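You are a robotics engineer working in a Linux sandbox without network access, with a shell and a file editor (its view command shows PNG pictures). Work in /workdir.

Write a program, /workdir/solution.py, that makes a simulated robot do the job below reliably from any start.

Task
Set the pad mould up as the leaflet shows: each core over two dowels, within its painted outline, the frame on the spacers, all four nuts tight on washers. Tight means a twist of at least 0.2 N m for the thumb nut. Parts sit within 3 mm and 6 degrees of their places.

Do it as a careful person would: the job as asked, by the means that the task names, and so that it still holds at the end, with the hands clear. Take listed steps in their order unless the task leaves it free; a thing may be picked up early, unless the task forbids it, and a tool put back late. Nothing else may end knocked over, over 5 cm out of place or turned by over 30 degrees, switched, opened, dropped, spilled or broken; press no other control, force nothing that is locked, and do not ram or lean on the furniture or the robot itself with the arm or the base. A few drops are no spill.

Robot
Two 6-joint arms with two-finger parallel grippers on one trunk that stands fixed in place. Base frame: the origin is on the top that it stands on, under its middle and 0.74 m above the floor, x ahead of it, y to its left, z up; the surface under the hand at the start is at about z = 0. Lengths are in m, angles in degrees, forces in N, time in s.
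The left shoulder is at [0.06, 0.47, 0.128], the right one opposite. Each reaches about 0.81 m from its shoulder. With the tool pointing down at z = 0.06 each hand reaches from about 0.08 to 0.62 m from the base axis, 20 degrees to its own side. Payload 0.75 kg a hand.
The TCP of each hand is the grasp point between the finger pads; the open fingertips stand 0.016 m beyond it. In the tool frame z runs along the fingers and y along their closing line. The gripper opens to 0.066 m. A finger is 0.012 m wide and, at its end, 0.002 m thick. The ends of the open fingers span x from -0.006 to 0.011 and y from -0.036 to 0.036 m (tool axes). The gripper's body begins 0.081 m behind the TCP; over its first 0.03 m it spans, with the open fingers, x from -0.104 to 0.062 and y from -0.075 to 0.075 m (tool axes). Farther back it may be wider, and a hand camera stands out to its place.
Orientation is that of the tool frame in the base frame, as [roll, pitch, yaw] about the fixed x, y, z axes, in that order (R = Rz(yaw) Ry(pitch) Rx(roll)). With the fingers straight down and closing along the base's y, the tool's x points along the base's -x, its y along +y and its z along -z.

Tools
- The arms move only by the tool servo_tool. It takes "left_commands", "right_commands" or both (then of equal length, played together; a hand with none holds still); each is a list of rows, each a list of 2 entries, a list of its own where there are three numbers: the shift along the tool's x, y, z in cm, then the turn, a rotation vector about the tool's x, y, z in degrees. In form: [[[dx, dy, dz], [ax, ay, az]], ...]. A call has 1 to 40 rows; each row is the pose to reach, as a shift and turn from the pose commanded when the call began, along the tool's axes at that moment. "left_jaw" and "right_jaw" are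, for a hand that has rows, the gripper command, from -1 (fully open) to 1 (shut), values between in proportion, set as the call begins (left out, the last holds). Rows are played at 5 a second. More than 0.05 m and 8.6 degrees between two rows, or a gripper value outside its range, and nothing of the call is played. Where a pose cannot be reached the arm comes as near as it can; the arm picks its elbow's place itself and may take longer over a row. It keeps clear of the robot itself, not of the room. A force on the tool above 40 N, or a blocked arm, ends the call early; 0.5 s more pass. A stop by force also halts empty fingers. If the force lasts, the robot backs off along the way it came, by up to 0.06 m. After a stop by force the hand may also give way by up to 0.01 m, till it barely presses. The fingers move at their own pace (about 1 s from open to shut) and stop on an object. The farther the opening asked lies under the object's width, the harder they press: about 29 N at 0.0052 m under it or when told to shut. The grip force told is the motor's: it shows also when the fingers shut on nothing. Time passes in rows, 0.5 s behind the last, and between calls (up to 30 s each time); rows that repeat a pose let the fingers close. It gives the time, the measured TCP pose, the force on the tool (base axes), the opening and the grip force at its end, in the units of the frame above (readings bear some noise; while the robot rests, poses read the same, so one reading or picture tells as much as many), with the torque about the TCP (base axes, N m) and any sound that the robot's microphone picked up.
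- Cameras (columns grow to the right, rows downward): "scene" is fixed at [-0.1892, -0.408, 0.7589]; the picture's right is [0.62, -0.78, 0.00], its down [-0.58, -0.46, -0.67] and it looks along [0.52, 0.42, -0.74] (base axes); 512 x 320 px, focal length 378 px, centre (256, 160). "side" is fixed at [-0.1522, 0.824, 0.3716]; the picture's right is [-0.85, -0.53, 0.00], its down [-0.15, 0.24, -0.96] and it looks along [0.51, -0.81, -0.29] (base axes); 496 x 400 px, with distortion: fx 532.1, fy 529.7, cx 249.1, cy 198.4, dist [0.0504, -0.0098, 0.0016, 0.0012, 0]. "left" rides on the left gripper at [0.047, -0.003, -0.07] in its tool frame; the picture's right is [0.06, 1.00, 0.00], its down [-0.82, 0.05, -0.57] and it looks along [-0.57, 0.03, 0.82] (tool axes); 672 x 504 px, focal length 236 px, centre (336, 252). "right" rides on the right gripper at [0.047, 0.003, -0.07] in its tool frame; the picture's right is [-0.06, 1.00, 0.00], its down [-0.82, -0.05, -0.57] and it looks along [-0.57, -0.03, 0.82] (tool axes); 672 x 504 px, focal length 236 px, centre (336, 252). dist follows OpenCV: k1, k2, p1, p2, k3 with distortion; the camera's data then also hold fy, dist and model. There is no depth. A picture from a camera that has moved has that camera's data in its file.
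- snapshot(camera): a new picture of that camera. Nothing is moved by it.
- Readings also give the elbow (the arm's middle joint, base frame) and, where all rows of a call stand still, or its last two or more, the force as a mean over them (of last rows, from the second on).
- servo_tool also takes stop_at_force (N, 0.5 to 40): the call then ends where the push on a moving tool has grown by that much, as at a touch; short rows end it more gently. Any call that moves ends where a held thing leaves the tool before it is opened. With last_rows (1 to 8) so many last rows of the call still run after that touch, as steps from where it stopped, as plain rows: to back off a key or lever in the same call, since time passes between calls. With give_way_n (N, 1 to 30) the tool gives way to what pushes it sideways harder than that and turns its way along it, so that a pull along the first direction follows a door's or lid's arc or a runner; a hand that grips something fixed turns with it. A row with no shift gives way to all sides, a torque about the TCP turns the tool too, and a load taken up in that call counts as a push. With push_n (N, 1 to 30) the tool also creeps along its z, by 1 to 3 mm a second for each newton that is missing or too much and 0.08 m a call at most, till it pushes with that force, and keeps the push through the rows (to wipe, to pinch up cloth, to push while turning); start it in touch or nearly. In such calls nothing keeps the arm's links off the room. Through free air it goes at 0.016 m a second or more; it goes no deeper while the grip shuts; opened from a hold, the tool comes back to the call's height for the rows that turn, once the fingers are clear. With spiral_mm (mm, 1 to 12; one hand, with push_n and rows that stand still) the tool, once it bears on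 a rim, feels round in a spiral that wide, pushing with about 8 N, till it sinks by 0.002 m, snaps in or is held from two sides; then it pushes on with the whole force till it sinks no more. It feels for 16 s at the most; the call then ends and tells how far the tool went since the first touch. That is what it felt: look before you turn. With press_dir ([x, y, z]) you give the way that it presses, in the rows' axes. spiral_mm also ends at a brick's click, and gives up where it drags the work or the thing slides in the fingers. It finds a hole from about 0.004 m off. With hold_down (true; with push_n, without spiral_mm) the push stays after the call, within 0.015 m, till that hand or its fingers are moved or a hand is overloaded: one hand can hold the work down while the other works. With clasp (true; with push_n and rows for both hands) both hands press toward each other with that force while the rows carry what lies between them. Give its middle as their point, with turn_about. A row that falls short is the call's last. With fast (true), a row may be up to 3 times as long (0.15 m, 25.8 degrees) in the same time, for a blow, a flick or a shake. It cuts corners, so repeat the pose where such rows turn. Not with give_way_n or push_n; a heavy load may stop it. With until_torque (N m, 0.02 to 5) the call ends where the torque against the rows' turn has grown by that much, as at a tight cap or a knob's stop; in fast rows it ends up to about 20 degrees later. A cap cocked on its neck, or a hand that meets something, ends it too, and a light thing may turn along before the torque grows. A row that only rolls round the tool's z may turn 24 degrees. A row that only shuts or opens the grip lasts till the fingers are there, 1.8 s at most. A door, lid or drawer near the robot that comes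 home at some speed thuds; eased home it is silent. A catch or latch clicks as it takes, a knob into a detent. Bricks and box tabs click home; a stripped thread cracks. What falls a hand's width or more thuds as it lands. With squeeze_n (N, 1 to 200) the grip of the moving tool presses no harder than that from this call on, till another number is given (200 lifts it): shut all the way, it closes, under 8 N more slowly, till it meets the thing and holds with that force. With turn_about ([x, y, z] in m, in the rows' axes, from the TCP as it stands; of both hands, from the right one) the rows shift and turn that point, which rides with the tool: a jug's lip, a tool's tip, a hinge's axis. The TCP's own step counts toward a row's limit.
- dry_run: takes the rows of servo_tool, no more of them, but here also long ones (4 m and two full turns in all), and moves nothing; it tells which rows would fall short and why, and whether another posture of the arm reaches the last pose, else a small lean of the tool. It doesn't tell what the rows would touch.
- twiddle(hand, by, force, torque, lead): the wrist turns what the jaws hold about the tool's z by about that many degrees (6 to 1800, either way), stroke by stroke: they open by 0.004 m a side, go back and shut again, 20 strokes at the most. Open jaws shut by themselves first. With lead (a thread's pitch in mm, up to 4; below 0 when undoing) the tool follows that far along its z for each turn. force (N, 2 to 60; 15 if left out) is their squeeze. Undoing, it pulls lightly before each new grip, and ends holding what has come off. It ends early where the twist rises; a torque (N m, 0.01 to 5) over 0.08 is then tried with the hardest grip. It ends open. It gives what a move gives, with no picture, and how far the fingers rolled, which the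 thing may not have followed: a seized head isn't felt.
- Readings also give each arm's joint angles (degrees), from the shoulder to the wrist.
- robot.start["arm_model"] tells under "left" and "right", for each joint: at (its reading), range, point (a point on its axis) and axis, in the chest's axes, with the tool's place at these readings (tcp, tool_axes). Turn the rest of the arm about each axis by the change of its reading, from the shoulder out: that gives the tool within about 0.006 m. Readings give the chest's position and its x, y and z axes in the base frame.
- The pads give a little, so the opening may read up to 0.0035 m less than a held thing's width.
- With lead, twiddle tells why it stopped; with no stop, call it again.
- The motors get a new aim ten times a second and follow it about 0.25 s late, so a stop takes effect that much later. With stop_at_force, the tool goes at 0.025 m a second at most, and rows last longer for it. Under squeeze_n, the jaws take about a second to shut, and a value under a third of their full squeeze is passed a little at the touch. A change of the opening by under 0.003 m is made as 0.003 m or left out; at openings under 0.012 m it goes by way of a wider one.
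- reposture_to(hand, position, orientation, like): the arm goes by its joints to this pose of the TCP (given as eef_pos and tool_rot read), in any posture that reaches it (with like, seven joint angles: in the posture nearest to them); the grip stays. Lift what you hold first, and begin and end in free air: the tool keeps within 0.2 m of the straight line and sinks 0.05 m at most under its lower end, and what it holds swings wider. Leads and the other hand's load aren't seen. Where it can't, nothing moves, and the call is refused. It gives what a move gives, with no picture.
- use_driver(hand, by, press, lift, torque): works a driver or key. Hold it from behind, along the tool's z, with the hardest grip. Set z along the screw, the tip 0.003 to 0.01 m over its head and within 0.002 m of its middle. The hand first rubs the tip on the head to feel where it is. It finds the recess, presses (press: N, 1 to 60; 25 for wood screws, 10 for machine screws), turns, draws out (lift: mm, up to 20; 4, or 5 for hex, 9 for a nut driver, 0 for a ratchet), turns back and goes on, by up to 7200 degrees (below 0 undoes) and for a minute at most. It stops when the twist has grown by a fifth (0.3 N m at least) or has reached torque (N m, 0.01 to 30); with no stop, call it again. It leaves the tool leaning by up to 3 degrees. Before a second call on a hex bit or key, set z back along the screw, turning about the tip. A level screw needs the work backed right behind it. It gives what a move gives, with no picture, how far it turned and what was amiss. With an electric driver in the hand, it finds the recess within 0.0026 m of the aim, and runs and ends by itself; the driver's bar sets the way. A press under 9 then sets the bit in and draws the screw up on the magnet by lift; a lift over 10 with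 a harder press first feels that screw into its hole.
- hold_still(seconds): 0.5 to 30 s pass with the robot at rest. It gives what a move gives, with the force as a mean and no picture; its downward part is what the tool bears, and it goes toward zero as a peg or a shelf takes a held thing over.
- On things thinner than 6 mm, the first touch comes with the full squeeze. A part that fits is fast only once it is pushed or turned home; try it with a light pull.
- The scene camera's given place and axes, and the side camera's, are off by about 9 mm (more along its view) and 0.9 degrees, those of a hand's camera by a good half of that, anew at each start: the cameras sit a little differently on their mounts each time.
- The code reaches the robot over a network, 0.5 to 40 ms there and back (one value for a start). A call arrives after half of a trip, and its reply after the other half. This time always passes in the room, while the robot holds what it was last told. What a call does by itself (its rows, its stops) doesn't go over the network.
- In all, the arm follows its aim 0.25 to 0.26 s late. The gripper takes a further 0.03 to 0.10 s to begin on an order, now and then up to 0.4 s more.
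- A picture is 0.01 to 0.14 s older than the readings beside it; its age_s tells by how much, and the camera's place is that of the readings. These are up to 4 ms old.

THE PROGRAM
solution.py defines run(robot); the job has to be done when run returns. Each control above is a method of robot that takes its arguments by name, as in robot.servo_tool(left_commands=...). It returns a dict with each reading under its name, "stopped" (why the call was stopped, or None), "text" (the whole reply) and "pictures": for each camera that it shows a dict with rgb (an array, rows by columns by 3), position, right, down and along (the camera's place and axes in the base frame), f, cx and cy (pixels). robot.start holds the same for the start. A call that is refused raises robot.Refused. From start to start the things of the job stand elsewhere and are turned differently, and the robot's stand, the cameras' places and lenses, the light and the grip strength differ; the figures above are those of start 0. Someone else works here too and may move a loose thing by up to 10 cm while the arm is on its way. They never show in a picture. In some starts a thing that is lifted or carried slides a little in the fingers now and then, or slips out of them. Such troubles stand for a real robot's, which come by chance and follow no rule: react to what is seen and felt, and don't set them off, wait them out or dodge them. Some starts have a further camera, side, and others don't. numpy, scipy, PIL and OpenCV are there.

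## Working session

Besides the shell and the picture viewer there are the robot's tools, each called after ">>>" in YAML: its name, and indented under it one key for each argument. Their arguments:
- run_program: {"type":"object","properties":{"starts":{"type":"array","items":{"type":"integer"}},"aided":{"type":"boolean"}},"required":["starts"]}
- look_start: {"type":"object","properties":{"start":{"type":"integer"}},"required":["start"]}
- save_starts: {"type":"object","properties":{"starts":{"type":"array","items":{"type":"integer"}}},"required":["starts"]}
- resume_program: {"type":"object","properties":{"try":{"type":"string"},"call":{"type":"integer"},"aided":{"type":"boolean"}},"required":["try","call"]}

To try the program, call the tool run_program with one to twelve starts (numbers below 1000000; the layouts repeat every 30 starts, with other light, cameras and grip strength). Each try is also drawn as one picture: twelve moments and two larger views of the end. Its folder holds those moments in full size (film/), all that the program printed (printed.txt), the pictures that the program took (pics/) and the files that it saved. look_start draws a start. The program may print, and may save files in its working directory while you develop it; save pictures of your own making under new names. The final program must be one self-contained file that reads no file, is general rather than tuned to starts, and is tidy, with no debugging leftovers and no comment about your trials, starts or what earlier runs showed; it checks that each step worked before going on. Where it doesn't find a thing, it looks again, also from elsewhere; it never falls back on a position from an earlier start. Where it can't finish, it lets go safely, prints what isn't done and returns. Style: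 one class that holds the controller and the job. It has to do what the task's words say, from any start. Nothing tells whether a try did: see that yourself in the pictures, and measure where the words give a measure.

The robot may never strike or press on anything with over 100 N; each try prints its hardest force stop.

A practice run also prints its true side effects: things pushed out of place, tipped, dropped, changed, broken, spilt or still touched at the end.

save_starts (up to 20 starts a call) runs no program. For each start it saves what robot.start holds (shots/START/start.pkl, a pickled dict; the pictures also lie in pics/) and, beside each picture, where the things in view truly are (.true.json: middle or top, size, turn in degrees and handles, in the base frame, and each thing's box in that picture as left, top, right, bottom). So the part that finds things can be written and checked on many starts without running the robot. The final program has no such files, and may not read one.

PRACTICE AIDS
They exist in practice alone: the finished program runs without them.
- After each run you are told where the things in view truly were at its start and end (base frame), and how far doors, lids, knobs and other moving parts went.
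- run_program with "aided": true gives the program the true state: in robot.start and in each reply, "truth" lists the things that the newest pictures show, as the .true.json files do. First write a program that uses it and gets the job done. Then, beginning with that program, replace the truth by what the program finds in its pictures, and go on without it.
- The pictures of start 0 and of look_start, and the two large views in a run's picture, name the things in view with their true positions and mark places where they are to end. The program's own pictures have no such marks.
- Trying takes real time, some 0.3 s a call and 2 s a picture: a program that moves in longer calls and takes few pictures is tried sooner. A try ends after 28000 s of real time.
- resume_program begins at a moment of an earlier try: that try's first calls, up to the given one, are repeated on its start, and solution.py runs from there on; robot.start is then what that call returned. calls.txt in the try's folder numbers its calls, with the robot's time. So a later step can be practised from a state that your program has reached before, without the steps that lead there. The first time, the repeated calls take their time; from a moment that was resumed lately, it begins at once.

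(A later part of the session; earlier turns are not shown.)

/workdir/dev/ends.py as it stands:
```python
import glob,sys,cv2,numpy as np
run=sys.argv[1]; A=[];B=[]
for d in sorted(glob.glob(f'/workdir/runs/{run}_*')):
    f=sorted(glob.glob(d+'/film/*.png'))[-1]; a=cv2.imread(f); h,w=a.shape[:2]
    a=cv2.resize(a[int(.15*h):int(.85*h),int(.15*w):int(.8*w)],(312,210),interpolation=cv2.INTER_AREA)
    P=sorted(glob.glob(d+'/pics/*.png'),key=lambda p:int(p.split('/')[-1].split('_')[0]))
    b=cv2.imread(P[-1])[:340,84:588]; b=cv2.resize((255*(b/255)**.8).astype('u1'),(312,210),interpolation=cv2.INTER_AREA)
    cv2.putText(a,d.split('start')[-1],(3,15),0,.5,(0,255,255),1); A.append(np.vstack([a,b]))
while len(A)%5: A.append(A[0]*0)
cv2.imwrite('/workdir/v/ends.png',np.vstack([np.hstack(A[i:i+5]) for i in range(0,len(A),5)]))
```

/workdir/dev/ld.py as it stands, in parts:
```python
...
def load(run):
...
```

>>> run_program:
  starts: [181,182,184,186,191,192,193,194,195,199]

```text
start 181: the program ran to its end; ended at 2469 s after 1381 calls; force stops 0; side effects: none; picture: runs/040_start181/film.png
truly, at the start (base frame, m): mould base middle [0.343, 0.107, 0.029], turned -97.0 degrees; left pad core middle [0.269, 0.327, 0.026], turned -180.0 degrees; right pad core middle [0.23, 0.494, 0.026], turned -100.0 degrees; clamp frame middle [0.484, 0.443, 0.032], turned -15.0 degrees; dowel pin middle [0.206, -0.11, 0.005], turned -69.0 degrees; spacer sleeve middle [0.361, -0.054, 0.008], turned -179.0 degrees; thick washer middle [0.323, -0.099, 0.018], turned 90.0 degrees; dowel pin middle [0.258, -0.107, 0.022], turned 61.0 degrees; spacer sleeve middle [0.483, -0.2, 0.014], turned -65.0 degrees; thick washer middle [0.323, -0.153, 0.018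], turned 90.0 degrees; dowel pin middle [0.445, -0.182, 0.022], turned -166.0 degrees; spacer sleeve middle [0.481, -0.138, 0.014], turned -100.0 degrees; thick washer middle [0.323, -0.207, 0.018], turned 90.0 degrees; dowel pin middle [0.425, -0.248, 0.022], turned 161.0 degrees; spacer sleeve middle [0.44, -0.222, 0.014], turned -7.0 degrees; thick washer middle [0.323, -0.261, 0.018], turned 90.0 degrees
truly, at the end (base frame, m): mould base middle [0.342, 0.107, 0.029], turned -97.0 degrees; left pad core middle [0.348, 0.155, 0.038], turned -97.0 degrees; right pad core middle [0.336, 0.058, 0.038], turned -96.0 degrees; clamp frame middle [0.342, 0.107, 0.055], turned -97.0 degrees; dowel pin middle [0.319, 0.064, 0.021], turned 5.0 degrees; spacer sleeve middle [0.404, 0.202, 0.026], turned 166.0 degrees; thick washer middle [0.305, 0.214, 0.04], turned -136.0 degrees; dowel pin middle [0.372, 0.151, 0.021], turned 164.0 degrees; spacer sleeve middle [0.38, -0.001, 0.026], turned -130.0 degrees; thick washer middle [0.404, 0.202, 0.04], turned -136.0 degrees; dowel pin middle [0.33, 0.154, 0.021], turned -148.0 degrees; spacer sleeve middle [0.304, 0.214, 0.026], turned 76.0 degrees; thick washer middle [0.38, -0.001, 0.04], turned -36.0 degrees; dowel pin middle [0.361, 0.057, 0.021], turned 46.0 degrees; spacer sleeve middle [0.28, 0.011, 0.026], turned 107.0 degrees; thick washer middle [0.28, 0.011, 0.04], turned -128.0 degrees
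Trying again: the left arm stopped: stopped in row 5 (left hand): the held thing left the tool; the commanded pose is now the measured one.
Trying again: the clamp frame sticks on its way down.
The mould is set up.

start 182: the program ran to its end; ended at 2177 s after 1215 calls; force stops 0; side effects: none; picture: runs/040_start182/film.png
truly, at the start (base frame, m): mould base middle [0.251, 0.097, 0.029], turned -87.0 degrees; left pad core middle [0.286, 0.319, 0.026], turned 175.0 degrees; right pad core middle [0.277, 0.476, 0.026], turned 13.0 degrees; clamp frame middle [0.407, 0.395, 0.032], turned -90.0 degrees; dowel pin middle [0.393, -0.232, 0.022], turned 86.0 degrees; spacer sleeve middle [0.373, -0.099, 0.014], turned 10.0 degrees; thick washer middle [0.331, -0.118, 0.018], turned 91.0 degrees; dowel pin middle [0.415, -0.163, 0.022], turned -154.0 degrees; spacer sleeve middle [0.44, -0.24, 0.014], turned 54.0 degrees; thick washer middle [0.333, -0.172, 0.018], turned 91.0 degrees; dowel pin middle [0.365, -0.229, 0.022], turned -171.0 degrees; spacer sleeve middle [0.469, -0.204, 0.014], turned 96.0 degrees; thick washer middle [0.334, -0.226, 0.018], turned 91.0 degrees; dowel pin middle [0.494, -0.087, 0.022], turned -156.0 degrees; spacer sleeve middle [0.482, -0.135, 0.014], turned -28.0 degrees; thick washer middle [0.335, -0.28, 0.018], turned 91.0 degrees
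truly, at the end (base frame, m): mould base middle [0.25, 0.097, 0.029], turned -87.0 degrees; left pad core middle [0.248, 0.145, 0.038], turned -87.0 degrees; right pad core middle [0.254, 0.05, 0.038], turned -87.0 degrees; clamp frame middle [0.25, 0.098, 0.055], turned -87.0 degrees; dowel pin middle [0.277, 0.051, 0.021], turned 67.0 degrees; spacer sleeve middle [0.195, 0.196, 0.026], turned 160.0 degrees; thick washer middle [0.195, 0.197, 0.04], turned -111.0 degrees; dowel pin middle [0.23, 0.142, 0.021], turned -98.0 degrees; spacer sleeve middle [0.306, -0.002, 0.026], turned -5.0 degrees; thick washer middle [0.296, 0.201, 0.04], turned 83.0 degrees; dowel pin middle [0.235, 0.051, 0.021], turned 153.0 degrees; spacer sleeve middle [0.295, 0.202, 0.026], turned -180.0 degrees; thick washer middle [0.205, -0.007, 0.04], turned 9.0 degrees; dowel pin middle [0.272, 0.145, 0.021], turned -114.0 degrees; spacer sleeve middle [0.206, -0.007, 0.026], turned 174.0 degrees; thick washer middle [0.305, -0.002, 0.04], turned 38.0 degrees
Trying again: the right arm stopped: stopped in row 8 (right hand): the held thing left the tool; the commanded pose is now the measured one.
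The mould is set up.

start 184: the program ran to its end; ended at 2320 s after 1294 calls; force stops 0; side effects: none; picture: runs/040_start184/film.png
truly, at the start (base frame, m): mould base middle [0.297, 0.099, 0.029], turned -74.0 degrees; left pad core middle [0.219, 0.327, 0.026], turned -180.0 degrees; right pad core middle [0.24, 0.468, 0.026], turned 179.0 degrees; clamp frame middle [0.357, 0.395, 0.032], turned -90.0 degrees; dowel pin middle [0.394, -0.273, 0.022], turned 93.0 degrees; spacer sleeve middle [0.391, -0.061, 0.008], turned 1.0 degrees; thick washer middle [0.273, -0.099, 0.018], turned 90.0 degrees; dowel pin middle [0.229, -0.074, 0.022], turned 46.0 degrees; spacer sleeve middle [0.337, -0.153, 0.014], turned 90.0 degrees; thick washer middle [0.273, -0.153, 0.018], turned 90.0 degrees; dowel pin middle [0.371, -0.246, 0.022], turned -49.0 degrees; spacer sleeve middle [0.314, -0.236, 0.014], turned -30.0 degrees; thick washer middle [0.273, -0.207, 0.018], turned 90.0 degrees; dowel pin middle [0.352, -0.297, 0.014], turned 58.0 degrees; spacer sleeve middle [0.424, -0.285, 0.014], turned -143.0 degrees; thick washer middle [0.273, -0.261, 0.018], turned 90.0 degrees
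truly, at the end (base frame, m): mould base middle [0.297, 0.099, 0.029], turned -75.0 degrees; left pad core middle [0.284, 0.147, 0.038], turned -74.0 degrees; right pad core middle [0.31, 0.053, 0.038], turned -75.0 degrees; clamp frame middle [0.297, 0.099, 0.055], turned -75.0 degrees; dowel pin middle [0.292, 0.051, 0.021], turned -12.0 degrees; spacer sleeve middle [0.317, 0.211, 0.026], turned 173.0 degrees; thick washer middle [0.222, 0.184, 0.04], turned -23.0 degrees; dowel pin middle [0.307, 0.152, 0.021], turned -139.0 degrees; spacer sleeve middle [0.221, 0.184, 0.026], turned -112.0 degrees; thick washer middle [0.372, 0.014, 0.04], turned 53.0 degrees; dowel pin middle [0.333, 0.06, 0.021], turned 6.0 degrees; spacer sleeve middle [0.372, 0.014, 0.026], turned -139.0 degrees; thick washer middle [0.275, -0.013, 0.04], turned -9.0 degrees; dowel pin middle [0.267, 0.138, 0.021], turned 92.0 degrees; spacer sleeve middle [0.276, -0.012, 0.026], turned -157.0 degrees; thick washer middle [0.318, 0.211, 0.04], turned 95.0 degrees
Trying again: the dowel doesn't go into its place.
Trying again: the right arm stopped: stopped in row 6 (right hand): the held thing left the tool; the commanded pose is now the measured one.
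The mould is set up.

start 186: the program ran to its end; ended at 2249 s after 1230 calls; force stops 0; side effects: none; picture: runs/040_start186/film.png
truly, at the start (base frame, m): mould base middle [0.369, 0.09, 0.029], turned 96.0 degrees; left pad core middle [0.241, 0.32, 0.026], turned 176.0 degrees; right pad core middle [0.238, 0.459, 0.026], turned 10.0 degrees; clamp frame middle [0.443, 0.422, 0.032], turned 168.0 degrees; dowel pin middle [0.418, -0.17, 0.022], turned -142.0 degrees; spacer sleeve middle [0.405, -0.085, 0.014], turned 2.0 degrees; thick washer middle [0.323, -0.099, 0.018], turned 90.0 degrees; dowel pin middle [0.477, -0.175, 0.022], turned -94.0 degrees; spacer sleeve middle [0.445, -0.289, 0.014], turned 171.0 degrees; thick washer middle [0.323, -0.153, 0.018], turned 90.0 degrees; dowel pin middle [0.478, -0.056, 0.005], turned 20.0 degrees; spacer sleeve middle [0.468, -0.105, 0.014], turned 172.0 degrees; thick washer middle [0.323, -0.207, 0.018], turned 90.0 degrees; dowel pin middle [0.355, -0.154, 0.022], turned -52.0 degrees; spacer sleeve middle [0.269, -0.083, 0.014], turned -34.0 degrees; thick washer middle [0.323, -0.261, 0.018], turned 90.0 degrees
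truly, at the end (base frame, m): mould base middle [0.368, 0.09, 0.029], turned 96.0 degrees; left pad core middle [0.374, 0.043, 0.038], turned 97.0 degrees; right pad core middle [0.364, 0.137, 0.038], turned 95.0 degrees; clamp frame middle [0.368, 0.09, 0.055], turned 96.0 degrees; dowel pin middle [0.35, 0.041, 0.021], turned 96.0 degrees; spacer sleeve middle [0.308, 0.186, 0.026], turned 75.0 degrees; thick washer middle [0.307, 0.186, 0.04], turned -123.0 degrees; dowel pin middle [0.391, 0.048, 0.021], turned -45.0 degrees; spacer sleeve middle [0.407, 0.197, 0.026], turned -74.0 degrees; thick washer middle [0.33, -0.017, 0.04], turned -33.0 degrees; dowel pin middle [0.381, 0.136, 0.021], turned -59.0 degrees; spacer sleeve middle [0.33, -0.017, 0.026], turned 135.0 degrees; thick washer middle [0.407, 0.197, 0.04], turned -178.0 degrees; dowel pin middle [0.339, 0.134, 0.021], turned 16.0 degrees; spacer sleeve middle [0.429, -0.006, 0.026], turned -6.0 degrees; thick washer middle [0.43, -0.006, 0.04], turned 75.0 degrees
The mould is set up.

start 191: the program ran to its end; ended at 1616 s after 1000 calls; force stops 0; side effects: none; picture: runs/040_start191/film.png
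truly, at the start (base frame, m): mould base middle [0.29, 0.106, 0.029], turned -93.0 degrees; left pad core middle [0.262, 0.292, 0.026], turned -94.0 degrees; right pad core middle [0.262, 0.49, 0.026], turned 135.0 degrees; clamp frame middle [0.415, 0.407, 0.032], turned -89.0 degrees; dowel pin middle [0.473, -0.288, 0.022], turned 140.0 degrees; spacer sleeve middle [0.311, -0.049, 0.006], turned -175.0 degrees; thick washer middle [0.323, -0.099, 0.018], turned 90.0 degrees; dowel pin middle [0.355, -0.251, 0.022], turned -165.0 degrees; spacer sleeve middle [0.394, -0.298, 0.01], turned 132.0 degrees; thick washer middle [0.323, -0.153, 0.018], turned 90.0 degrees; dowel pin middle [0.418, -0.147, 0.022], turned 134.0 degrees; spacer sleeve middle [0.421, -0.181, 0.014], turned -32.0 degrees; thick washer middle [0.323, -0.207, 0.018], turned 90.0 degrees; dowel pin middle [0.463, -0.172, 0.022], turned -115.0 degrees; spacer sleeve middle [0.46, -0.13, 0.014], turned -51.0 degrees; thick washer middle [0.323, -0.261, 0.018], turned 90.0 degrees
truly, at the end (base frame, m): mould base middle [0.29, 0.106, 0.029], turned -93.0 degrees; left pad core middle [0.293, 0.155, 0.038], turned -93.0 degrees; right pad core middle [0.287, 0.057, 0.038], turned -93.0 degrees; clamp frame middle [0.291, 0.106, 0.056], turned -94.0 degrees; dowel pin middle [0.275, 0.152, 0.021], turned -171.0 degrees; spacer sleeve middle [0.246, 0.211, 0.026], turned -26.0 degrees; thick washer middle [0.246, 0.211, 0.04], turned -144.0 degrees; dowel pin middle [0.317, 0.152, 0.021], turned -25.0 degrees; spacer sleeve middle [0.346, 0.205, 0.026], turned -9.0 degrees; thick washer middle [0.235, 0.007, 0.04], turned 169.0 degrees; dowel pin middle [0.311, 0.058, 0.021], turned -3.0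 degrees; spacer sleeve middle [0.334, 0.002, 0.026], turned -54.0 degrees; thick washer middle [0.329, -0.163, 0.019], turned -131.0 degrees; dowel pin middle [0.27, 0.062, 0.021], turned -29.0 degrees; spacer sleeve middle [0.235, 0.008, 0.026], turned 77.0 degrees; thick washer middle [0.335, 0.002, 0.04], turned 22.0 degrees
Trying again: the right arm stopped: stopped in row 5 (right hand): the held thing left the tool; the commanded pose is now the measured one.
Trying again: the washer isn't between the fingers.
Giving up: no washer can be found. Not done: 1 x washer, 4 x thumb nut.

start 192: the program ran to its end; ended at 2653 s after 1575 calls; force stops 0; side effects: none; picture: runs/040_start192/film.png
truly, at the start (base frame, m): mould base middle [0.244, 0.103, 0.029], turned -162.0 degrees; left pad core middle [0.274, 0.313, 0.026], turned -180.0 degrees; right pad core middle [0.235, 0.437, 0.026], turned -173.0 degrees; clamp frame middle [0.412, 0.381, 0.032], turned -90.0 degrees; dowel pin middle [0.453, -0.238, 0.022], turned 69.0 degrees; spacer sleeve middle [0.389, -0.126, 0.014], turned -98.0 degrees; thick washer middle [0.323, -0.099, 0.018], turned 90.0 degrees; dowel pin middle [0.425, -0.264, 0.022], turned -47.0 degrees; spacer sleeve middle [0.458, -0.052, 0.008], turned 179.0 degrees; thick washer middle [0.323, -0.153, 0.018], turned 90.0 degrees; dowel pin middle [0.451, -0.1, 0.022], turned 7.0 degrees; spacer sleeve middle [0.386, -0.232, 0.014], turned 1.0 degrees; thick washer middle [0.323, -0.207, 0.018], turned 90.0 degrees; dowel pin middle [0.398, -0.156, 0.022], turned 64.0 degrees; spacer sleeve middle [0.422, -0.195, 0.014], turned -152.0 degrees; thick washer middle [0.323, -0.261, 0.018], turned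 90.0 degrees
truly, at the end (base frame, m): mould base middle [0.243, 0.102, 0.029], turned -163.0 degrees; left pad core middle [0.29, 0.116, 0.038], turned -163.0 degrees; right pad core middle [0.197, 0.089, 0.038], turned -164.0 degrees; clamp frame middle [0.244, 0.103, 0.055], turned -163.0 degrees; dowel pin middle [0.205, 0.065, 0.021], turned 143.0 degrees; spacer sleeve middle [0.326, 0.18, 0.026], turned -4.0 degrees; thick washer middle [0.326, 0.18, 0.04], turned 172.0 degrees; dowel pin middle [0.295, 0.093, 0.021], turned -4.0 degrees; spacer sleeve middle [0.355, 0.084, 0.026], turned -141.0 degrees; thick washer middle [0.131, 0.12, 0.04], turned -159.0 degrees; dowel pin middle [0.195, 0.106, 0.021], turned 74.0 degrees; spacer sleeve middle [0.16, 0.024, 0.026], turned 176.0 degrees; thick washer middle [0.356, 0.084, 0.04], turned 128.0 degrees; dowel pin middle [0.281, 0.132, 0.021], turned 34.0 degrees; spacer sleeve middle [0.131, 0.121, 0.026], turned -6.0 degrees; thick washer middle [0.16, 0.025, 0.04], turned -130.0 degrees
Trying again: the washer sticks on its way down.
Trying again: the washer isn't in its place.
Trying again: the washer doesn't go into its place.
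Trying again: the washer can't be put there as it is held.
The mould is set up.

start 193: the program ran to its end; ended at 2142 s after 1178 calls; force stops 0; side effects: none; picture: runs/040_start193/film.png
truly, at the start (base frame, m): mould base middle [0.243, 0.038, 0.029], turned -109.0 degrees; left pad core middle [0.264, 0.229, 0.026], turned -87.0 degrees; right pad core middle [0.248, 0.32, 0.026], turned -109.0 degrees; clamp frame middle [0.407, 0.345, 0.032], turned -90.0 degrees; dowel pin middle [0.479, -0.252, 0.022], turned -6.0 degrees; spacer sleeve middle [0.36, -0.159, 0.014], turned 149.0 degrees; thick washer middle [0.323, -0.149, 0.018], turned 90.0 degrees; dowel pin middle [0.422, -0.325, 0.022], turned 73.0 degrees; spacer sleeve middle [0.267, -0.196, 0.014], turned 23.0 degrees; thick washer middle [0.323, -0.203, 0.018], turned 90.0 degrees; dowel pin middle [0.478, -0.209, 0.022], turned -105.0 degrees; spacer sleeve middle [0.486, -0.166, 0.014], turned -12.0 degrees; thick washer middle [0.323, -0.257, 0.018], turned 90.0 degrees; dowel pin middle [0.481, -0.113, 0.014], turned 167.0 degrees; spacer sleeve middle [0.243, -0.125, 0.014], turned 30.0 degrees; thick washer middle [0.323, -0.311, 0.018], turned 90.0 degrees
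truly, at the end (base frame, m): mould base middle [0.243, 0.038, 0.029], turned -109.0 degrees; left pad core middle [0.258, 0.084, 0.038], turned -109.0 degrees; right pad core middle [0.228, -0.008, 0.038], turned -109.0 degrees; clamp frame middle [0.243, 0.037, 0.055], turned -109.0 degrees; dowel pin middle [0.25, -0.015, 0.021], turned -58.0 degrees; spacer sleeve middle [0.323, 0.117, 0.026], turned -151.0 degrees; thick washer middle [0.228, 0.15, 0.04], turned 121.0 degrees; dowel pin middle [0.241, 0.086, 0.021], turned 160.0 degrees; spacer sleeve middle [0.257, -0.076, 0.026], turned -77.0 degrees; thick washer middle [0.162, -0.043, 0.04], turned -159.0 degrees; dowel pin middle [0.211, 0.001, 0.021], turned 88.0 degrees; spacer sleeve middle [0.162, -0.042, 0.026], turned 150.0 degrees; thick washer middle [0.256, -0.075, 0.04], turned 24.0 degrees; dowel pin middle [0.281, 0.074, 0.021], turned -177.0 degrees; spacer sleeve middle [0.229, 0.15, 0.026], turned -152.0 degrees; thick washer middle [0.324, 0.117, 0.04], turned -179.0 degrees
The mould is set up.

start 194: the program ran to its end; ended at 2268 s after 1284 calls; force stops 0; side effects: none; picture: runs/040_start194/film.png
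truly, at the start (base frame, m): mould base middle [0.293, 0.112, 0.029], turned 19.0 degrees; left pad core middle [0.269, 0.327, 0.026], turned -180.0 degrees; right pad core middle [0.245, 0.472, 0.026], turned 132.0 degrees; clamp frame middle [0.407, 0.395, 0.032], turned -90.0 degrees; dowel pin middle [0.426, -0.244, 0.022], turned -25.0 degrees; spacer sleeve middle [0.371, -0.049, 0.008], turned -3.0 degrees; thick washer middle [0.323, -0.099, 0.018], turned 90.0 degrees; dowel pin middle [0.399, -0.297, 0.014], turned -116.0 degrees; spacer sleeve middle [0.206, -0.073, 0.008], turned 91.0 degrees; thick washer middle [0.323, -0.153, 0.018], turned 90.0 degrees; dowel pin middle [0.222, -0.133, 0.022], turned 155.0 degrees; spacer sleeve middle [0.505, -0.242, 0.008], turned 94.0 degrees; thick washer middle [0.323, -0.207, 0.018], turned 90.0 degrees; dowel pin middle [0.392, -0.209, 0.022], turned -91.0 degrees; spacer sleeve middle [0.506, -0.184, 0.008], turned 84.0 degrees; thick washer middle [0.323, -0.261, 0.018], turned 90.0 degrees
truly, at the end (base frame, m): mould base middle [0.293, 0.112, 0.029], turned 19.0 degrees; left pad core middle [0.248, 0.097, 0.038], turned 19.0 degrees; right pad core middle [0.339, 0.128, 0.038], turned 18.0 degrees; clamp frame middle [0.293, 0.112, 0.055], turned 19.0 degrees; dowel pin middle [0.329, 0.15, 0.021], turned 133.0 degrees; spacer sleeve middle [0.212, 0.032, 0.026], turned 41.0 degrees; thick washer middle [0.373, 0.192, 0.04], turned 177.0 degrees; dowel pin middle [0.256, 0.08, 0.021], turned 123.0 degrees; spacer sleeve middle [0.18, 0.127, 0.026], turned 161.0 degrees; thick washer middle [0.405, 0.098, 0.04], turned 130.0 degrees; dowel pin middle [0.341, 0.109, 0.021], turned -134.0 degrees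; spacer sleeve middle [0.372, 0.192, 0.026], turned -139.0 degrees; thick washer middle [0.18, 0.126, 0.04], turned 170.0 degrees; dowel pin middle [0.241, 0.119, 0.021], turned -18.0 degrees; spacer sleeve middle [0.405, 0.098, 0.026], turned -48.0 degrees; thick washer middle [0.212, 0.031, 0.04], turned -141.0 degrees
Trying again: the thumb nut isn't where it was.
The mould is set up.

start 195: the program ran to its end; ended at 2224 s after 1234 calls; force stops 0; side effects: none; picture: runs/040_start195/film.png
truly, at the start (base frame, m): mould base middle [0.285, 0.089, 0.029], turned -91.0 degrees; left pad core middle [0.269, 0.327, 0.026], turned -180.0 degrees; right pad core middle [0.241, 0.431, 0.026], turned -82.0 degrees; clamp frame middle [0.407, 0.395, 0.032], turned -90.0 degrees; dowel pin middle [0.479, -0.272, 0.022], turned -43.0 degrees; spacer sleeve middle [0.413, -0.142, 0.014], turned -143.0 degrees; thick washer middle [0.323, -0.099, 0.018], turned 90.0 degrees; dowel pin middle [0.355, -0.208, 0.022], turned 90.0 degrees; spacer sleeve middle [0.309, -0.06, 0.009], turned 151.0 degrees; thick washer middle [0.323, -0.153, 0.018], turned 90.0 degrees; dowel pin middle [0.487, -0.079, 0.022], turned -42.0 degrees; spacer sleeve middle [0.241, -0.143, 0.014], turned 128.0 degrees; thick washer middle [0.323, -0.207, 0.018], turned 90.0 degrees; dowel pin middle [0.288, -0.13, 0.022], turned 147.0 degrees; spacer sleeve middle [0.396, -0.281, 0.014], turned -61.0 degrees; thick washer middle [0.323, -0.261, 0.018], turned 90.0 degrees
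truly, at the end (base frame, m): mould base middle [0.285, 0.089, 0.029], turned -91.0 degrees; left pad core middle [0.285, 0.137, 0.038], turned -92.0 degrees; right pad core middle [0.285, 0.042, 0.038], turned -91.0 degrees; clamp frame middle [0.285, 0.09, 0.055], turned -91.0 degrees; dowel pin middle [0.266, 0.045, 0.021], turned 173.0 degrees; spacer sleeve middle [0.337, 0.19, 0.026], turned -99.0 degrees; thick washer middle [0.237, 0.192, 0.04], turned -143.0 degrees; dowel pin middle [0.308, 0.042, 0.021], turned -27.0 degrees; spacer sleeve middle [0.237, 0.192, 0.026], turned -38.0 degrees; thick washer middle [0.337, 0.19, 0.04], turned -160.0 degrees; dowel pin middle [0.268, 0.135, 0.021], turned 10.0 degrees; spacer sleeve middle [0.333, -0.014, 0.026], turned 36.0 degrees; thick washer middle [0.233, -0.011, 0.04], turned -123.0 degrees; dowel pin middle [0.31, 0.136, 0.021], turned -116.0 degrees; spacer sleeve middle [0.233, -0.012, 0.026], turned 96.0 degrees; thick washer middle [0.333, -0.014, 0.04], turned 12.0 degrees
Trying again: the dowel has slid off its place.
Trying again: the dowel sticks on its way down.
Trying again: the dowel isn't where it was.
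The mould is set up.

start 199: the program ran to its end; ended at 2264 s after 1237 calls; force stops 0; side effects: none; picture: runs/040_start199/film.png
truly, at the start (base frame, m): mould base middle [0.307, 0.047, 0.029], turned 10.0 degrees; left pad core middle [0.261, 0.308, 0.026], turned 128.0 degrees; right pad core middle [0.228, 0.479, 0.026], turned -128.0 degrees; clamp frame middle [0.404, 0.395, 0.032], turned -86.0 degrees; dowel pin middle [0.508, -0.275, 0.005], turned -104.0 degrees; spacer sleeve middle [0.363, -0.089, 0.014], turned 164.0 degrees; thick washer middle [0.323, -0.099, 0.018], turned 90.0 degrees; dowel pin middle [0.497, -0.184, 0.014], turned -56.0 degrees; spacer sleeve middle [0.44, -0.278, 0.014], turned 10.0 degrees; thick washer middle [0.323, -0.153, 0.018], turned 90.0 degrees; dowel pin middle [0.504, -0.102, 0.009], turned 92.0 degrees; spacer sleeve middle [0.481, -0.145, 0.014], turned -68.0 degrees; thick washer middle [0.323, -0.207, 0.018], turned 90.0 degrees; dowel pin middle [0.402, -0.206, 0.022], turned -116.0 degrees; spacer sleeve middle [0.287, -0.086, 0.014], turned 23.0 degrees; thick washer middle [0.323, -0.261, 0.018], turned 90.0 degrees
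truly, at the end (base frame, m): mould base middle [0.307, 0.047, 0.029], turned 10.0 degrees; left pad core middle [0.259, 0.04, 0.038], turned 10.0 degrees; right pad core middle [0.354, 0.056, 0.038], turned 10.0 degrees; clamp frame middle [0.308, 0.048, 0.055], turned 10.0 degrees; dowel pin middle [0.349, 0.079, 0.021], turned -149.0 degrees; spacer sleeve middle [0.215, -0.019, 0.026], turned -83.0 degrees; thick washer middle [0.215, -0.019, 0.04], turned -144.0 degrees; dowel pin middle [0.266, 0.022, 0.021], turned 115.0 degrees; spacer sleeve middle [0.198, 0.079, 0.026], turned 91.0 degrees; thick washer middle [0.4, 0.114, 0.04], turned 168.0 degrees; dowel pin middle [0.354, 0.038, 0.021], turned 105.0 degrees; spacer sleeve middle [0.416, 0.015, 0.026], turned -64.0 degrees; thick washer middle [0.416, 0.015, 0.04], turned 85.0 degrees; dowel pin middle [0.256, 0.063, 0.021], turned -32.0 degrees; spacer sleeve middle [0.399, 0.114, 0.026], turned 91.0 degrees; thick washer middle [0.198, 0.079, 0.04], turned -149.0 degrees
Trying again: the dowel isn't where it was.
The mould is set up.
```

```bash
cd /workdir && python3 - <<'E'
import glob,json,cv2,numpy as np
d='runs/040_start191'
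F=sorted((p for p in glob.glob(d+'/pics/*.png') if '/000_' not in p),key=lambda p:int(p.split('/')[-1].split('_')[0]))
C=[l.split() for l in open(d+'/calls.txt')]; S=[int(c[0]) for c in C if c[-1]=='snapshot']
print([c[0] for c in C if c[-1].startswith('repos')]); 
g=[(a,b) for a,b in zip(S,S[1:]) if a>600]; print([a for a,b in g if b-a>4], S[-1])
j=json.load(open(F[-1][:-3]+'json')); print(list(j))
ims=[]
for p,n in zip(F,S):
    if n<600: continue
    j=json.load(open(p[:-3]+'json')); r=np.array([.329,-.163,.019])-j['position']; z=r@j['along']
    u,v=j['cx']+j['f']*(r@j['right'])/z,j['cy']+j['f']*(r@j['down'])/z
    if 0<z<.14 and 60<u<610 and 40<v<300:
        a=cv2.getRectSubPix(cv2.imread(p),(150,150),(u,v)); a=cv2.resize(a,(200,200),interpolation=cv2.INTER_CUBIC); cv2.putText(a,str(n),(3,15),0,.5,(0,0,255),1); ims.append(a)
ims=ims[:14]
while len(ims)%7: ims.append(ims[0]*0)
cv2.imwrite('v/t.png',np.vstack([np.hstack(ims[i:i+7]) for i in range(0,len(ims),7)]))
E
```

```text
['554', '832', '834', '990']
[609, 619, 631, 640, 830] 998
['position', 'right', 'down', 'along', 'f', 'cx', 'cy', 'age_s']
```

View /workdir/v/t.png

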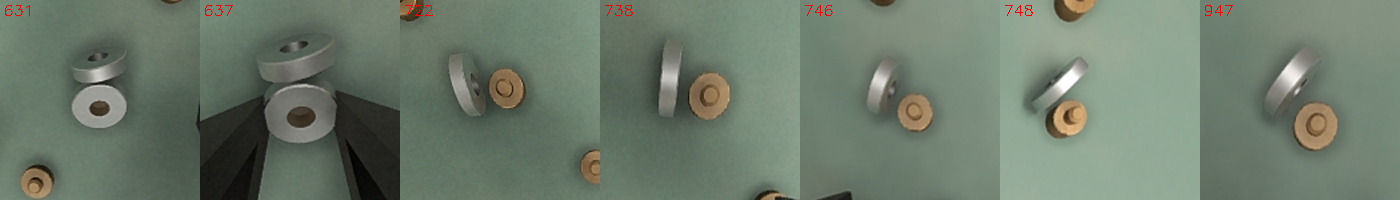

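```bash
cd /workdir && cmp solution.py dev/final_040.py && python3 dev/ends.py 040 && wc -l src/*.py solution.py && grep -n "leans" src/*.py
```

```text
   207 src/a_geo.py
   267 src/b_vis.py
   177 src/c_things.py
   282 src/d_job.py
   346 src/e_find.py
   148 src/f_plan.py
   411 src/g_handle.py
  1811 solution.py
  3649 total
src/c_things.py:53:def turned(name, profile, bore, holds, leans, coloured, pinch=PINCH):
src/c_things.py:56:    It is pinched at the heights in holds and may be found at these leans. coloured tells which
src/c_things.py:79:                    radius=radius * MM, rise=rise * MM, width=2 * radius * MM, cloud=cloud, leans=np.array(leans) * DEG,
src/e_find.py:71:        """Fits the leaflet, which leans behind the base, so that the hands can keep off it."""
src/e_find.py:83:        for lean in kind.leans:
src/e_find.py:173:        groups = [[T for T in poses if abs(T[2, 2] - np.cos(lean)) < 0.01] for lean in kind.leans]
```

View /workdir/v/ends.png

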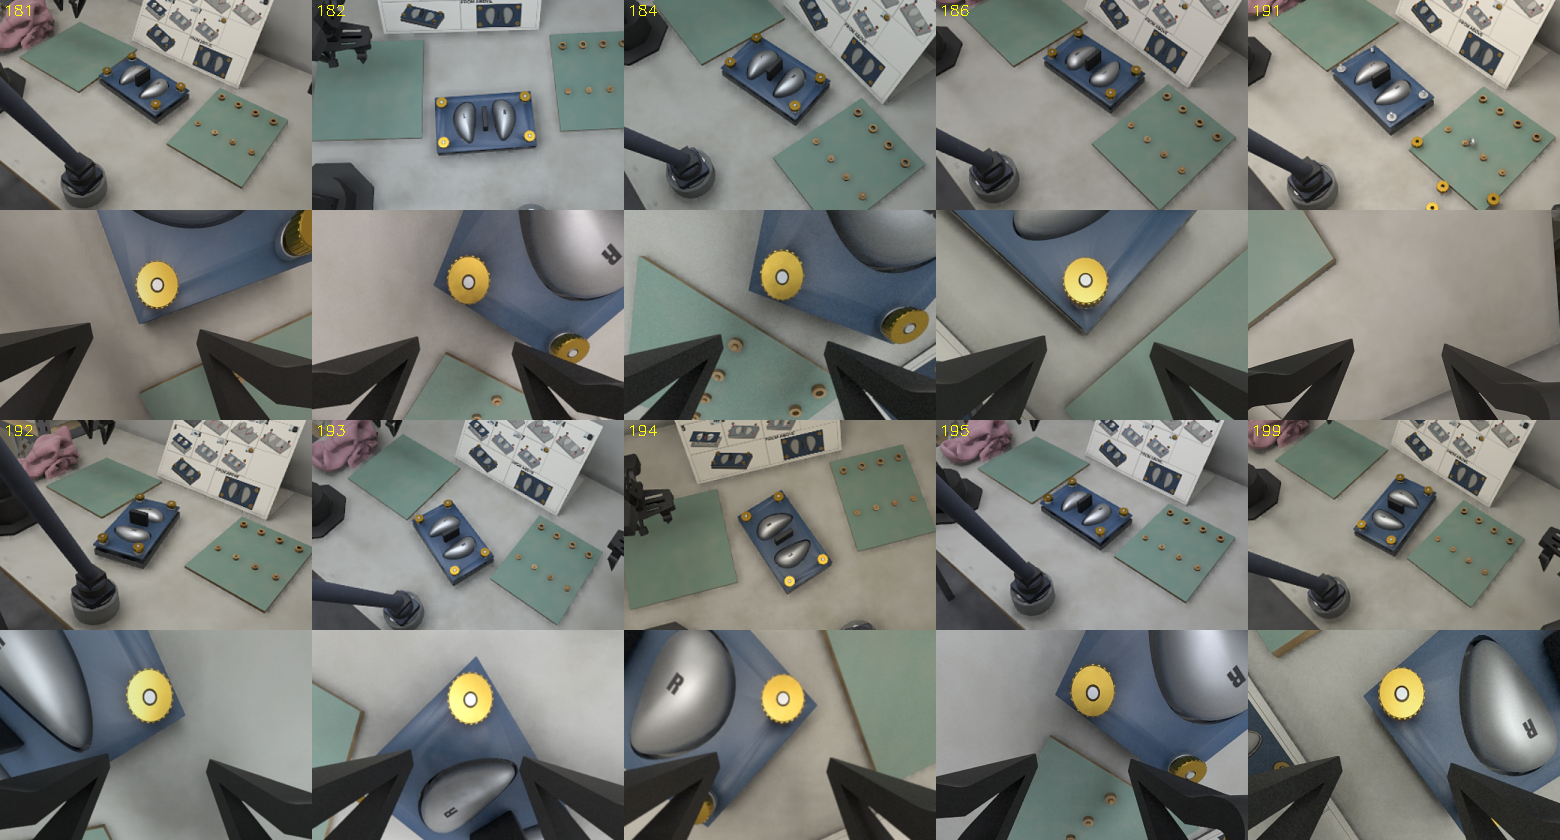

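```bash
cd /workdir && cat src/c_things.py
```

```text
# ---------------------------------------------------------------------------------- the things

# Where the fingers hold a thing, in the tool's axes: for carrying it, and for the last twist of a nut.
PINCH, FIRM_PINCH = np.array([3, 0, 11]) * MM, np.array([3.2, 0, 13.5]) * MM


def smooth_loop(points, n=96):
    loop = np.fft.irfft(np.fft.rfft(points, axis=0), n, axis=0) * n / len(points) * MM
    return np.c_[loop, np.zeros(n)]


def mirrored(loop):
    return loop[::-1] * [-1, 1, 1]


def widened(loop, margin):
    return loop + margin * np.cross(outline(loop)[:, 3:6], UP)


def solid(size, at=(0, 0, 0), round=False, flat=False):
    """A box or an upright cylinder, by its size and the middle of its bottom in mm. Things can lie on a flat one."""
    middle = np.array(at) + UP * size[2] / 2
    return Record(pose=pose(middle * MM), half=np.array(size) * MM / 2, round=round, flat=flat)


def new_kind(name, edges, solids, **more):
    """A kind of thing: its edges as seen from a place in its own axes, its solids, and spheres that fill them."""
    spheres = []
    for part in solids:
        r = part.half.min()
        steps = [np.linspace(r - half, half - r, 1 + int(np.ceil((half - r) / (8 * MM)))) for half in part.half]
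        spheres += [(*point, r) for point in moved(part.pose, np.array(np.meshgrid(*steps)).reshape(3, -1).T)]
    usual = dict(round=False, cants=np.eye(4)[None], windows=(), close_edges=edges, symmetries=np.eye(4)[None])
    return Record(**{**usual, **more}, name=name, edges=edges, solids=solids, spheres=np.array(spheres))


def grasps(holds, spins, pitches, pinch=PINCH):
    """Tool poses, in a thing's axes, that pinch it at one of the points given in mm."""
    return np.array([pose(np.array(hold) * MM, pointing(spin * DEG, pitch * DEG)) @ pose(-pinch)
                     for hold in holds for spin in spins for pitch in pitches])


def plate(name, size, edges, solids=(), **more):
    """A flat kind of thing. Its origin is the middle of its top face."""
    edges = np.vstack(edges)
    return new_kind(name, lambda eye: edges, [solid(size, (0, 0, -size[2]), flat=name != "leaflet"), *solids],
                    size=np.array(size) * MM, rise=size[2] * MM,
                    cloud=(np.mgrid[:2, :2, :2].reshape(3, -1).T - [0.5, 0.5, 1]) * size * MM, **more)


def turned(name, profile, bore, holds, leans, coloured, pinch=PINCH):
    """A round kind of part, from radii and heights in mm. Its origin is its middle, z its axis.

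    It is pinched at the heights in holds and may be found at these leans. coloured tells which
    colours can be its own.
    """
    radius, rise = np.max(profile, 0)
    rims = [circle(UP * z * MM, r * MM, n=32) for r, z in profile]
    cloud = np.vstack(rims)[:, :3]

    def close_edges(eye):
        found = [silhouette(cloud, eye, n=40)]
        for rim, shoulder in ((rims[0], rims[1]), (rims[-1], rims[-2])):
            if (eye[2] - rim[0, 2]) * np.sign(rim[0, 2]) > 0.3 * norm(eye):
                front = ((eye - 2 * rim[:, :3])[:, :2] * rim[:, :2]).sum(1) > 0
                found += [rim[front][::2], circle(UP * rim[0, 2], bore * MM, n=12)] if bore else [rim, shoulder[front]]
        return np.vstack(found)

    def edges(eye):
        if bore:
            return close_edges(eye)
        # A solid steel pin mirrors its surroundings: from afar only its end shows well.
        return circle(UP * np.sign(eye[2]) * (rise - 0.5) * MM, (radius - 0.42) * MM)

    ends = [0, np.pi] if profile[0][0] == profile[-1][0] else [0]
    return new_kind(name, edges, [solid((2 * radius, 2 * radius, 2 * rise), (0, 0, -rise), True)], round=True,
                    radius=radius * MM, rise=rise * MM, width=2 * radius * MM, cloud=cloud, leans=np.array(leans) * DEG,
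                    close_edges=close_edges, coloured=coloured,
                    face=circle(UP * (rise - 1) * MM, (bore + radius) / 2 * MM, n=12)[:, :3],
                    symmetries=np.array([pose(0 * UP, about(1, end) @ about(2, spin * DEG))
                                         for end in ends for spin in range(0, 360, 15)]),
                    grasps=grasps(np.outer(holds, UP), [0], range(-135, 136, 5), pinch))


def core(name, side):
    """A pad core. Its origin lies in its bottom face, between its holes."""
    foot, crown = widened(PAINTED, -1.6 * MM) - CORE_PLACE, np.array([-0.9, 11, 0]) * MM
    cloud = np.vstack([crown + (foot - crown) * scale + UP * z * MM for z, scale in (
        (0, 1), (18, 1), (23, 0.967), (27, 0.89), (30, 0.8), (33, 0.665), (35, 0.35), (36, 0.1))]) * [side, 1, 1]
    solids = [solid((size, size, height), (x * side, y, 0), True)
              for size, height, x, y in ((52, 33, 0, 22), (52, 33, 0, 2), (42, 30, 1.5, -17), (26, 26, 5, -37))]
    cants = pose(UP * 11 * MM, about(1, np.array([0, -7.5, 7.5, -11.5, 11.5]) * DEG)) @ pose(-UP * 11 * MM)
    return new_kind(name, lambda eye: silhouette(cloud, eye, n=80), solids, rise=0, width=51 * MM, cloud=cloud,
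                    cants=cants, grasps=grasps([(-0.6 * side, 11, 11)], [-90, 90], range(-45, 46, 5)))


def steely(r, g, b):
    return (np.abs(r - b) < 0.09 * (r + g + b)) & (2 * g - r - b < 0.08 * (r + g + b)) & (g > 65)


def black(r, g, b):
    return r + g + b < 190


def brassy(r, g, b):
    return (r - b > 0.15 * (r + g + b)) & (g - b > 0.55 * (r - b))


PAINTED = smooth_loop([
    (-40.87, 51.59), (-51.47, 49.23), (-60.55, 43.46), (-67.71, 35.41), (-72.59, 25.85), (-75.11, 15.46),
    (-75.42, 4.79), (-73.87, -5.65), (-70.77, -15.81), (-66.44, -25.45), (-61.08, -34.43), (-54.75, -42.61),
    (-46.31, -49.89), (-37.21, -50.58), (-31.47, -42.2), (-28.58, -32.06), (-26.39, -21.92), (-24.43, -11.4),
    (-22.73, -0.97), (-21.38, 9.61), (-20.7, 20.09), (-21.22, 30.64), (-24.04, 40.77), (-30.74, 48.72)])
WINDOW = widened(PAINTED, 2 * MM)
CORE_PLACE = np.array([-47.5, 0.2, 0]) * MM
HOLES = np.array([(-47, 24, 0), (-45, -18, 0), (47, 24, 0), (45, -18, 0)]) * MM
STUDS = np.array([(-102, -50, 0), (102, 50, 0), (102, -50, 0), (-102, 50, 0)]) * MM
STUD_HEIGHT, PEG_HEIGHT = 37 * MM, 7 * MM
PEGS, CUPS = (np.array([(x, y, 0) for y in (-81.2, -27.1, 27.1, 81.2)]) * MM for x in (-32, 96.4))
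# What is painted on the base or sunk into it: the outlines, the letters and the holes.
MARKINGS = ([Record(cloud=widened(loop, 2 * MM), windows=[widened(loop, -2 * MM)], rise=0)
             for loop in (PAINTED, mirrored(PAINTED))]
            + [Record(cloud=rectangle((0.011, 0.017), 0)[:, :3] + [x, 3 * MM, 0], windows=())
               for x in (-46 * MM, 46 * MM)]
            + [Record(cloud=circle(hole, 6.3 * MM)[:, :3], windows=()) for hole in HOLES])
GREEN = np.array([0.8, -0.8, 0])

BASE = plate("mould base", (240, 140, 20),
             [outline(loop + UP * 0.6 * MM, BRIGHT, 0.8 * MM) for loop in (PAINTED, mirrored(PAINTED))]
             + [rectangle((0.24, 0.14), 0)] + [circle(hole, 5.5 * MM, BRIGHT) for hole in HOLES],
             [solid((8, 8, STUD_HEIGHT / MM), stud / MM, True) for stud in STUDS])
FRAME = plate("clamp frame", (240, 140, 6),
              [outline(WINDOW), outline(mirrored(WINDOW)), rectangle((0.24, 0.14), 0)]
              + [circle(stud, 4.8 * MM) for stud in STUDS],
              [solid((12, 50, 41))], windows=(WINDOW, mirrored(WINDOW)), width=12 * MM,
              grasps=grasps([(0, 0, 20)], [-90, 90], range(-30, 31, 5)))
RACK = plate("board of small parts", (270, 220, 8),
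             [rectangle((0.27, 0.22), 0, GREEN)]
             + [circle(cup + UP * 10 * MM, r * MM, n=12) for cup in CUPS for r in (5.7, 9.8)],
             [solid((20, 20, 10), cup / MM, True) for cup in CUPS]
             + [solid((14, 14, 7), peg / MM, True) for peg in PEGS])
BOARD = plate("board of large parts", (270, 280, 8), [rectangle((0.27, 0.28), 0, GREEN)])
LEAFLET = plate("leaflet", (300, 420, 60), [rectangle((0.3, 0.42), 0, ANY, 0.01)])
CORES = core("left pad core", 1), core("right pad core", -1)
DOWEL = turned("dowel", [(3.6, -13.5), (4.92, -11.6), (4.92, 11.6), (3.6, 13.5)], 0, [8.5, 3], [0], steely)
SPACER = turned("spacer", [(8.65, -6), (8.65, 6)], 4.5, [1.5], [0, 38, 90], black)
WASHER = turned("washer", [(11.65, -3), (11.65, 3)], 4.35, [1], [0, 25], steely)
NUT = turned("thumb nut", [(7.5, -7), (13, -3), (13, 6.4), (12.6, 7)], 4.35, [2], [0, 42, 90, 180], brassy,
             PINCH * [0.3, 1, 1])
STUD_TOP = np.vstack([circle(UP * STUD_HEIGHT + UP * z * MM, r * MM, n=24)[:, :3]
                      for r, z in ((3, 0), (4, -1), (4, -11))])
THREAD_PITCH, NUT_SEAT = 1.25 * MM, 30.4 * MM


def stud_edges(stud, eye):
    edges = silhouette(STUD_TOP + stud, eye, n=32)
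    return edges[edges[:, 2] > STUD_HEIGHT - 10.5 * MM]


def place(kind, at, height, depth, bite=2.3, guide=None):
    """A place in the base's axes, with heights in mm.

    A part goes in by depth, and is past all chamfers after bite. guide gives the edges of its hole or stud.
    """
    return Record(kind=kind, pose=pose(at + UP * height * MM), depth=depth * MM, bite=bite * MM,
                  guide=guide and partial(guide, at))


# In the leaflet's order; the studs are taken crosswise.
PLACES = ([place(DOWEL, hole, 1, 12.5, 3.5, lambda hole, eye: circle(hole, 5.5 * MM, BRIGHT, 24)) for hole in HOLES]
          + [place(kind, CORE_PLACE * [side, 1, 1], 0, 16.5, 6.5) for kind, side in zip(CORES, (1, -1))]
          + [place(SPACER, stud, 6, 37, guide=stud_edges) for stud in STUDS]
          + [place(FRAME, 0 * UP, 18, 25)]
          + [place(WASHER, stud, 20.6, 19.4, guide=stud_edges) for stud in STUDS]
          + [place(NUT, stud, 37.7, 6.3, guide=stud_edges) for stud in STUDS])
```

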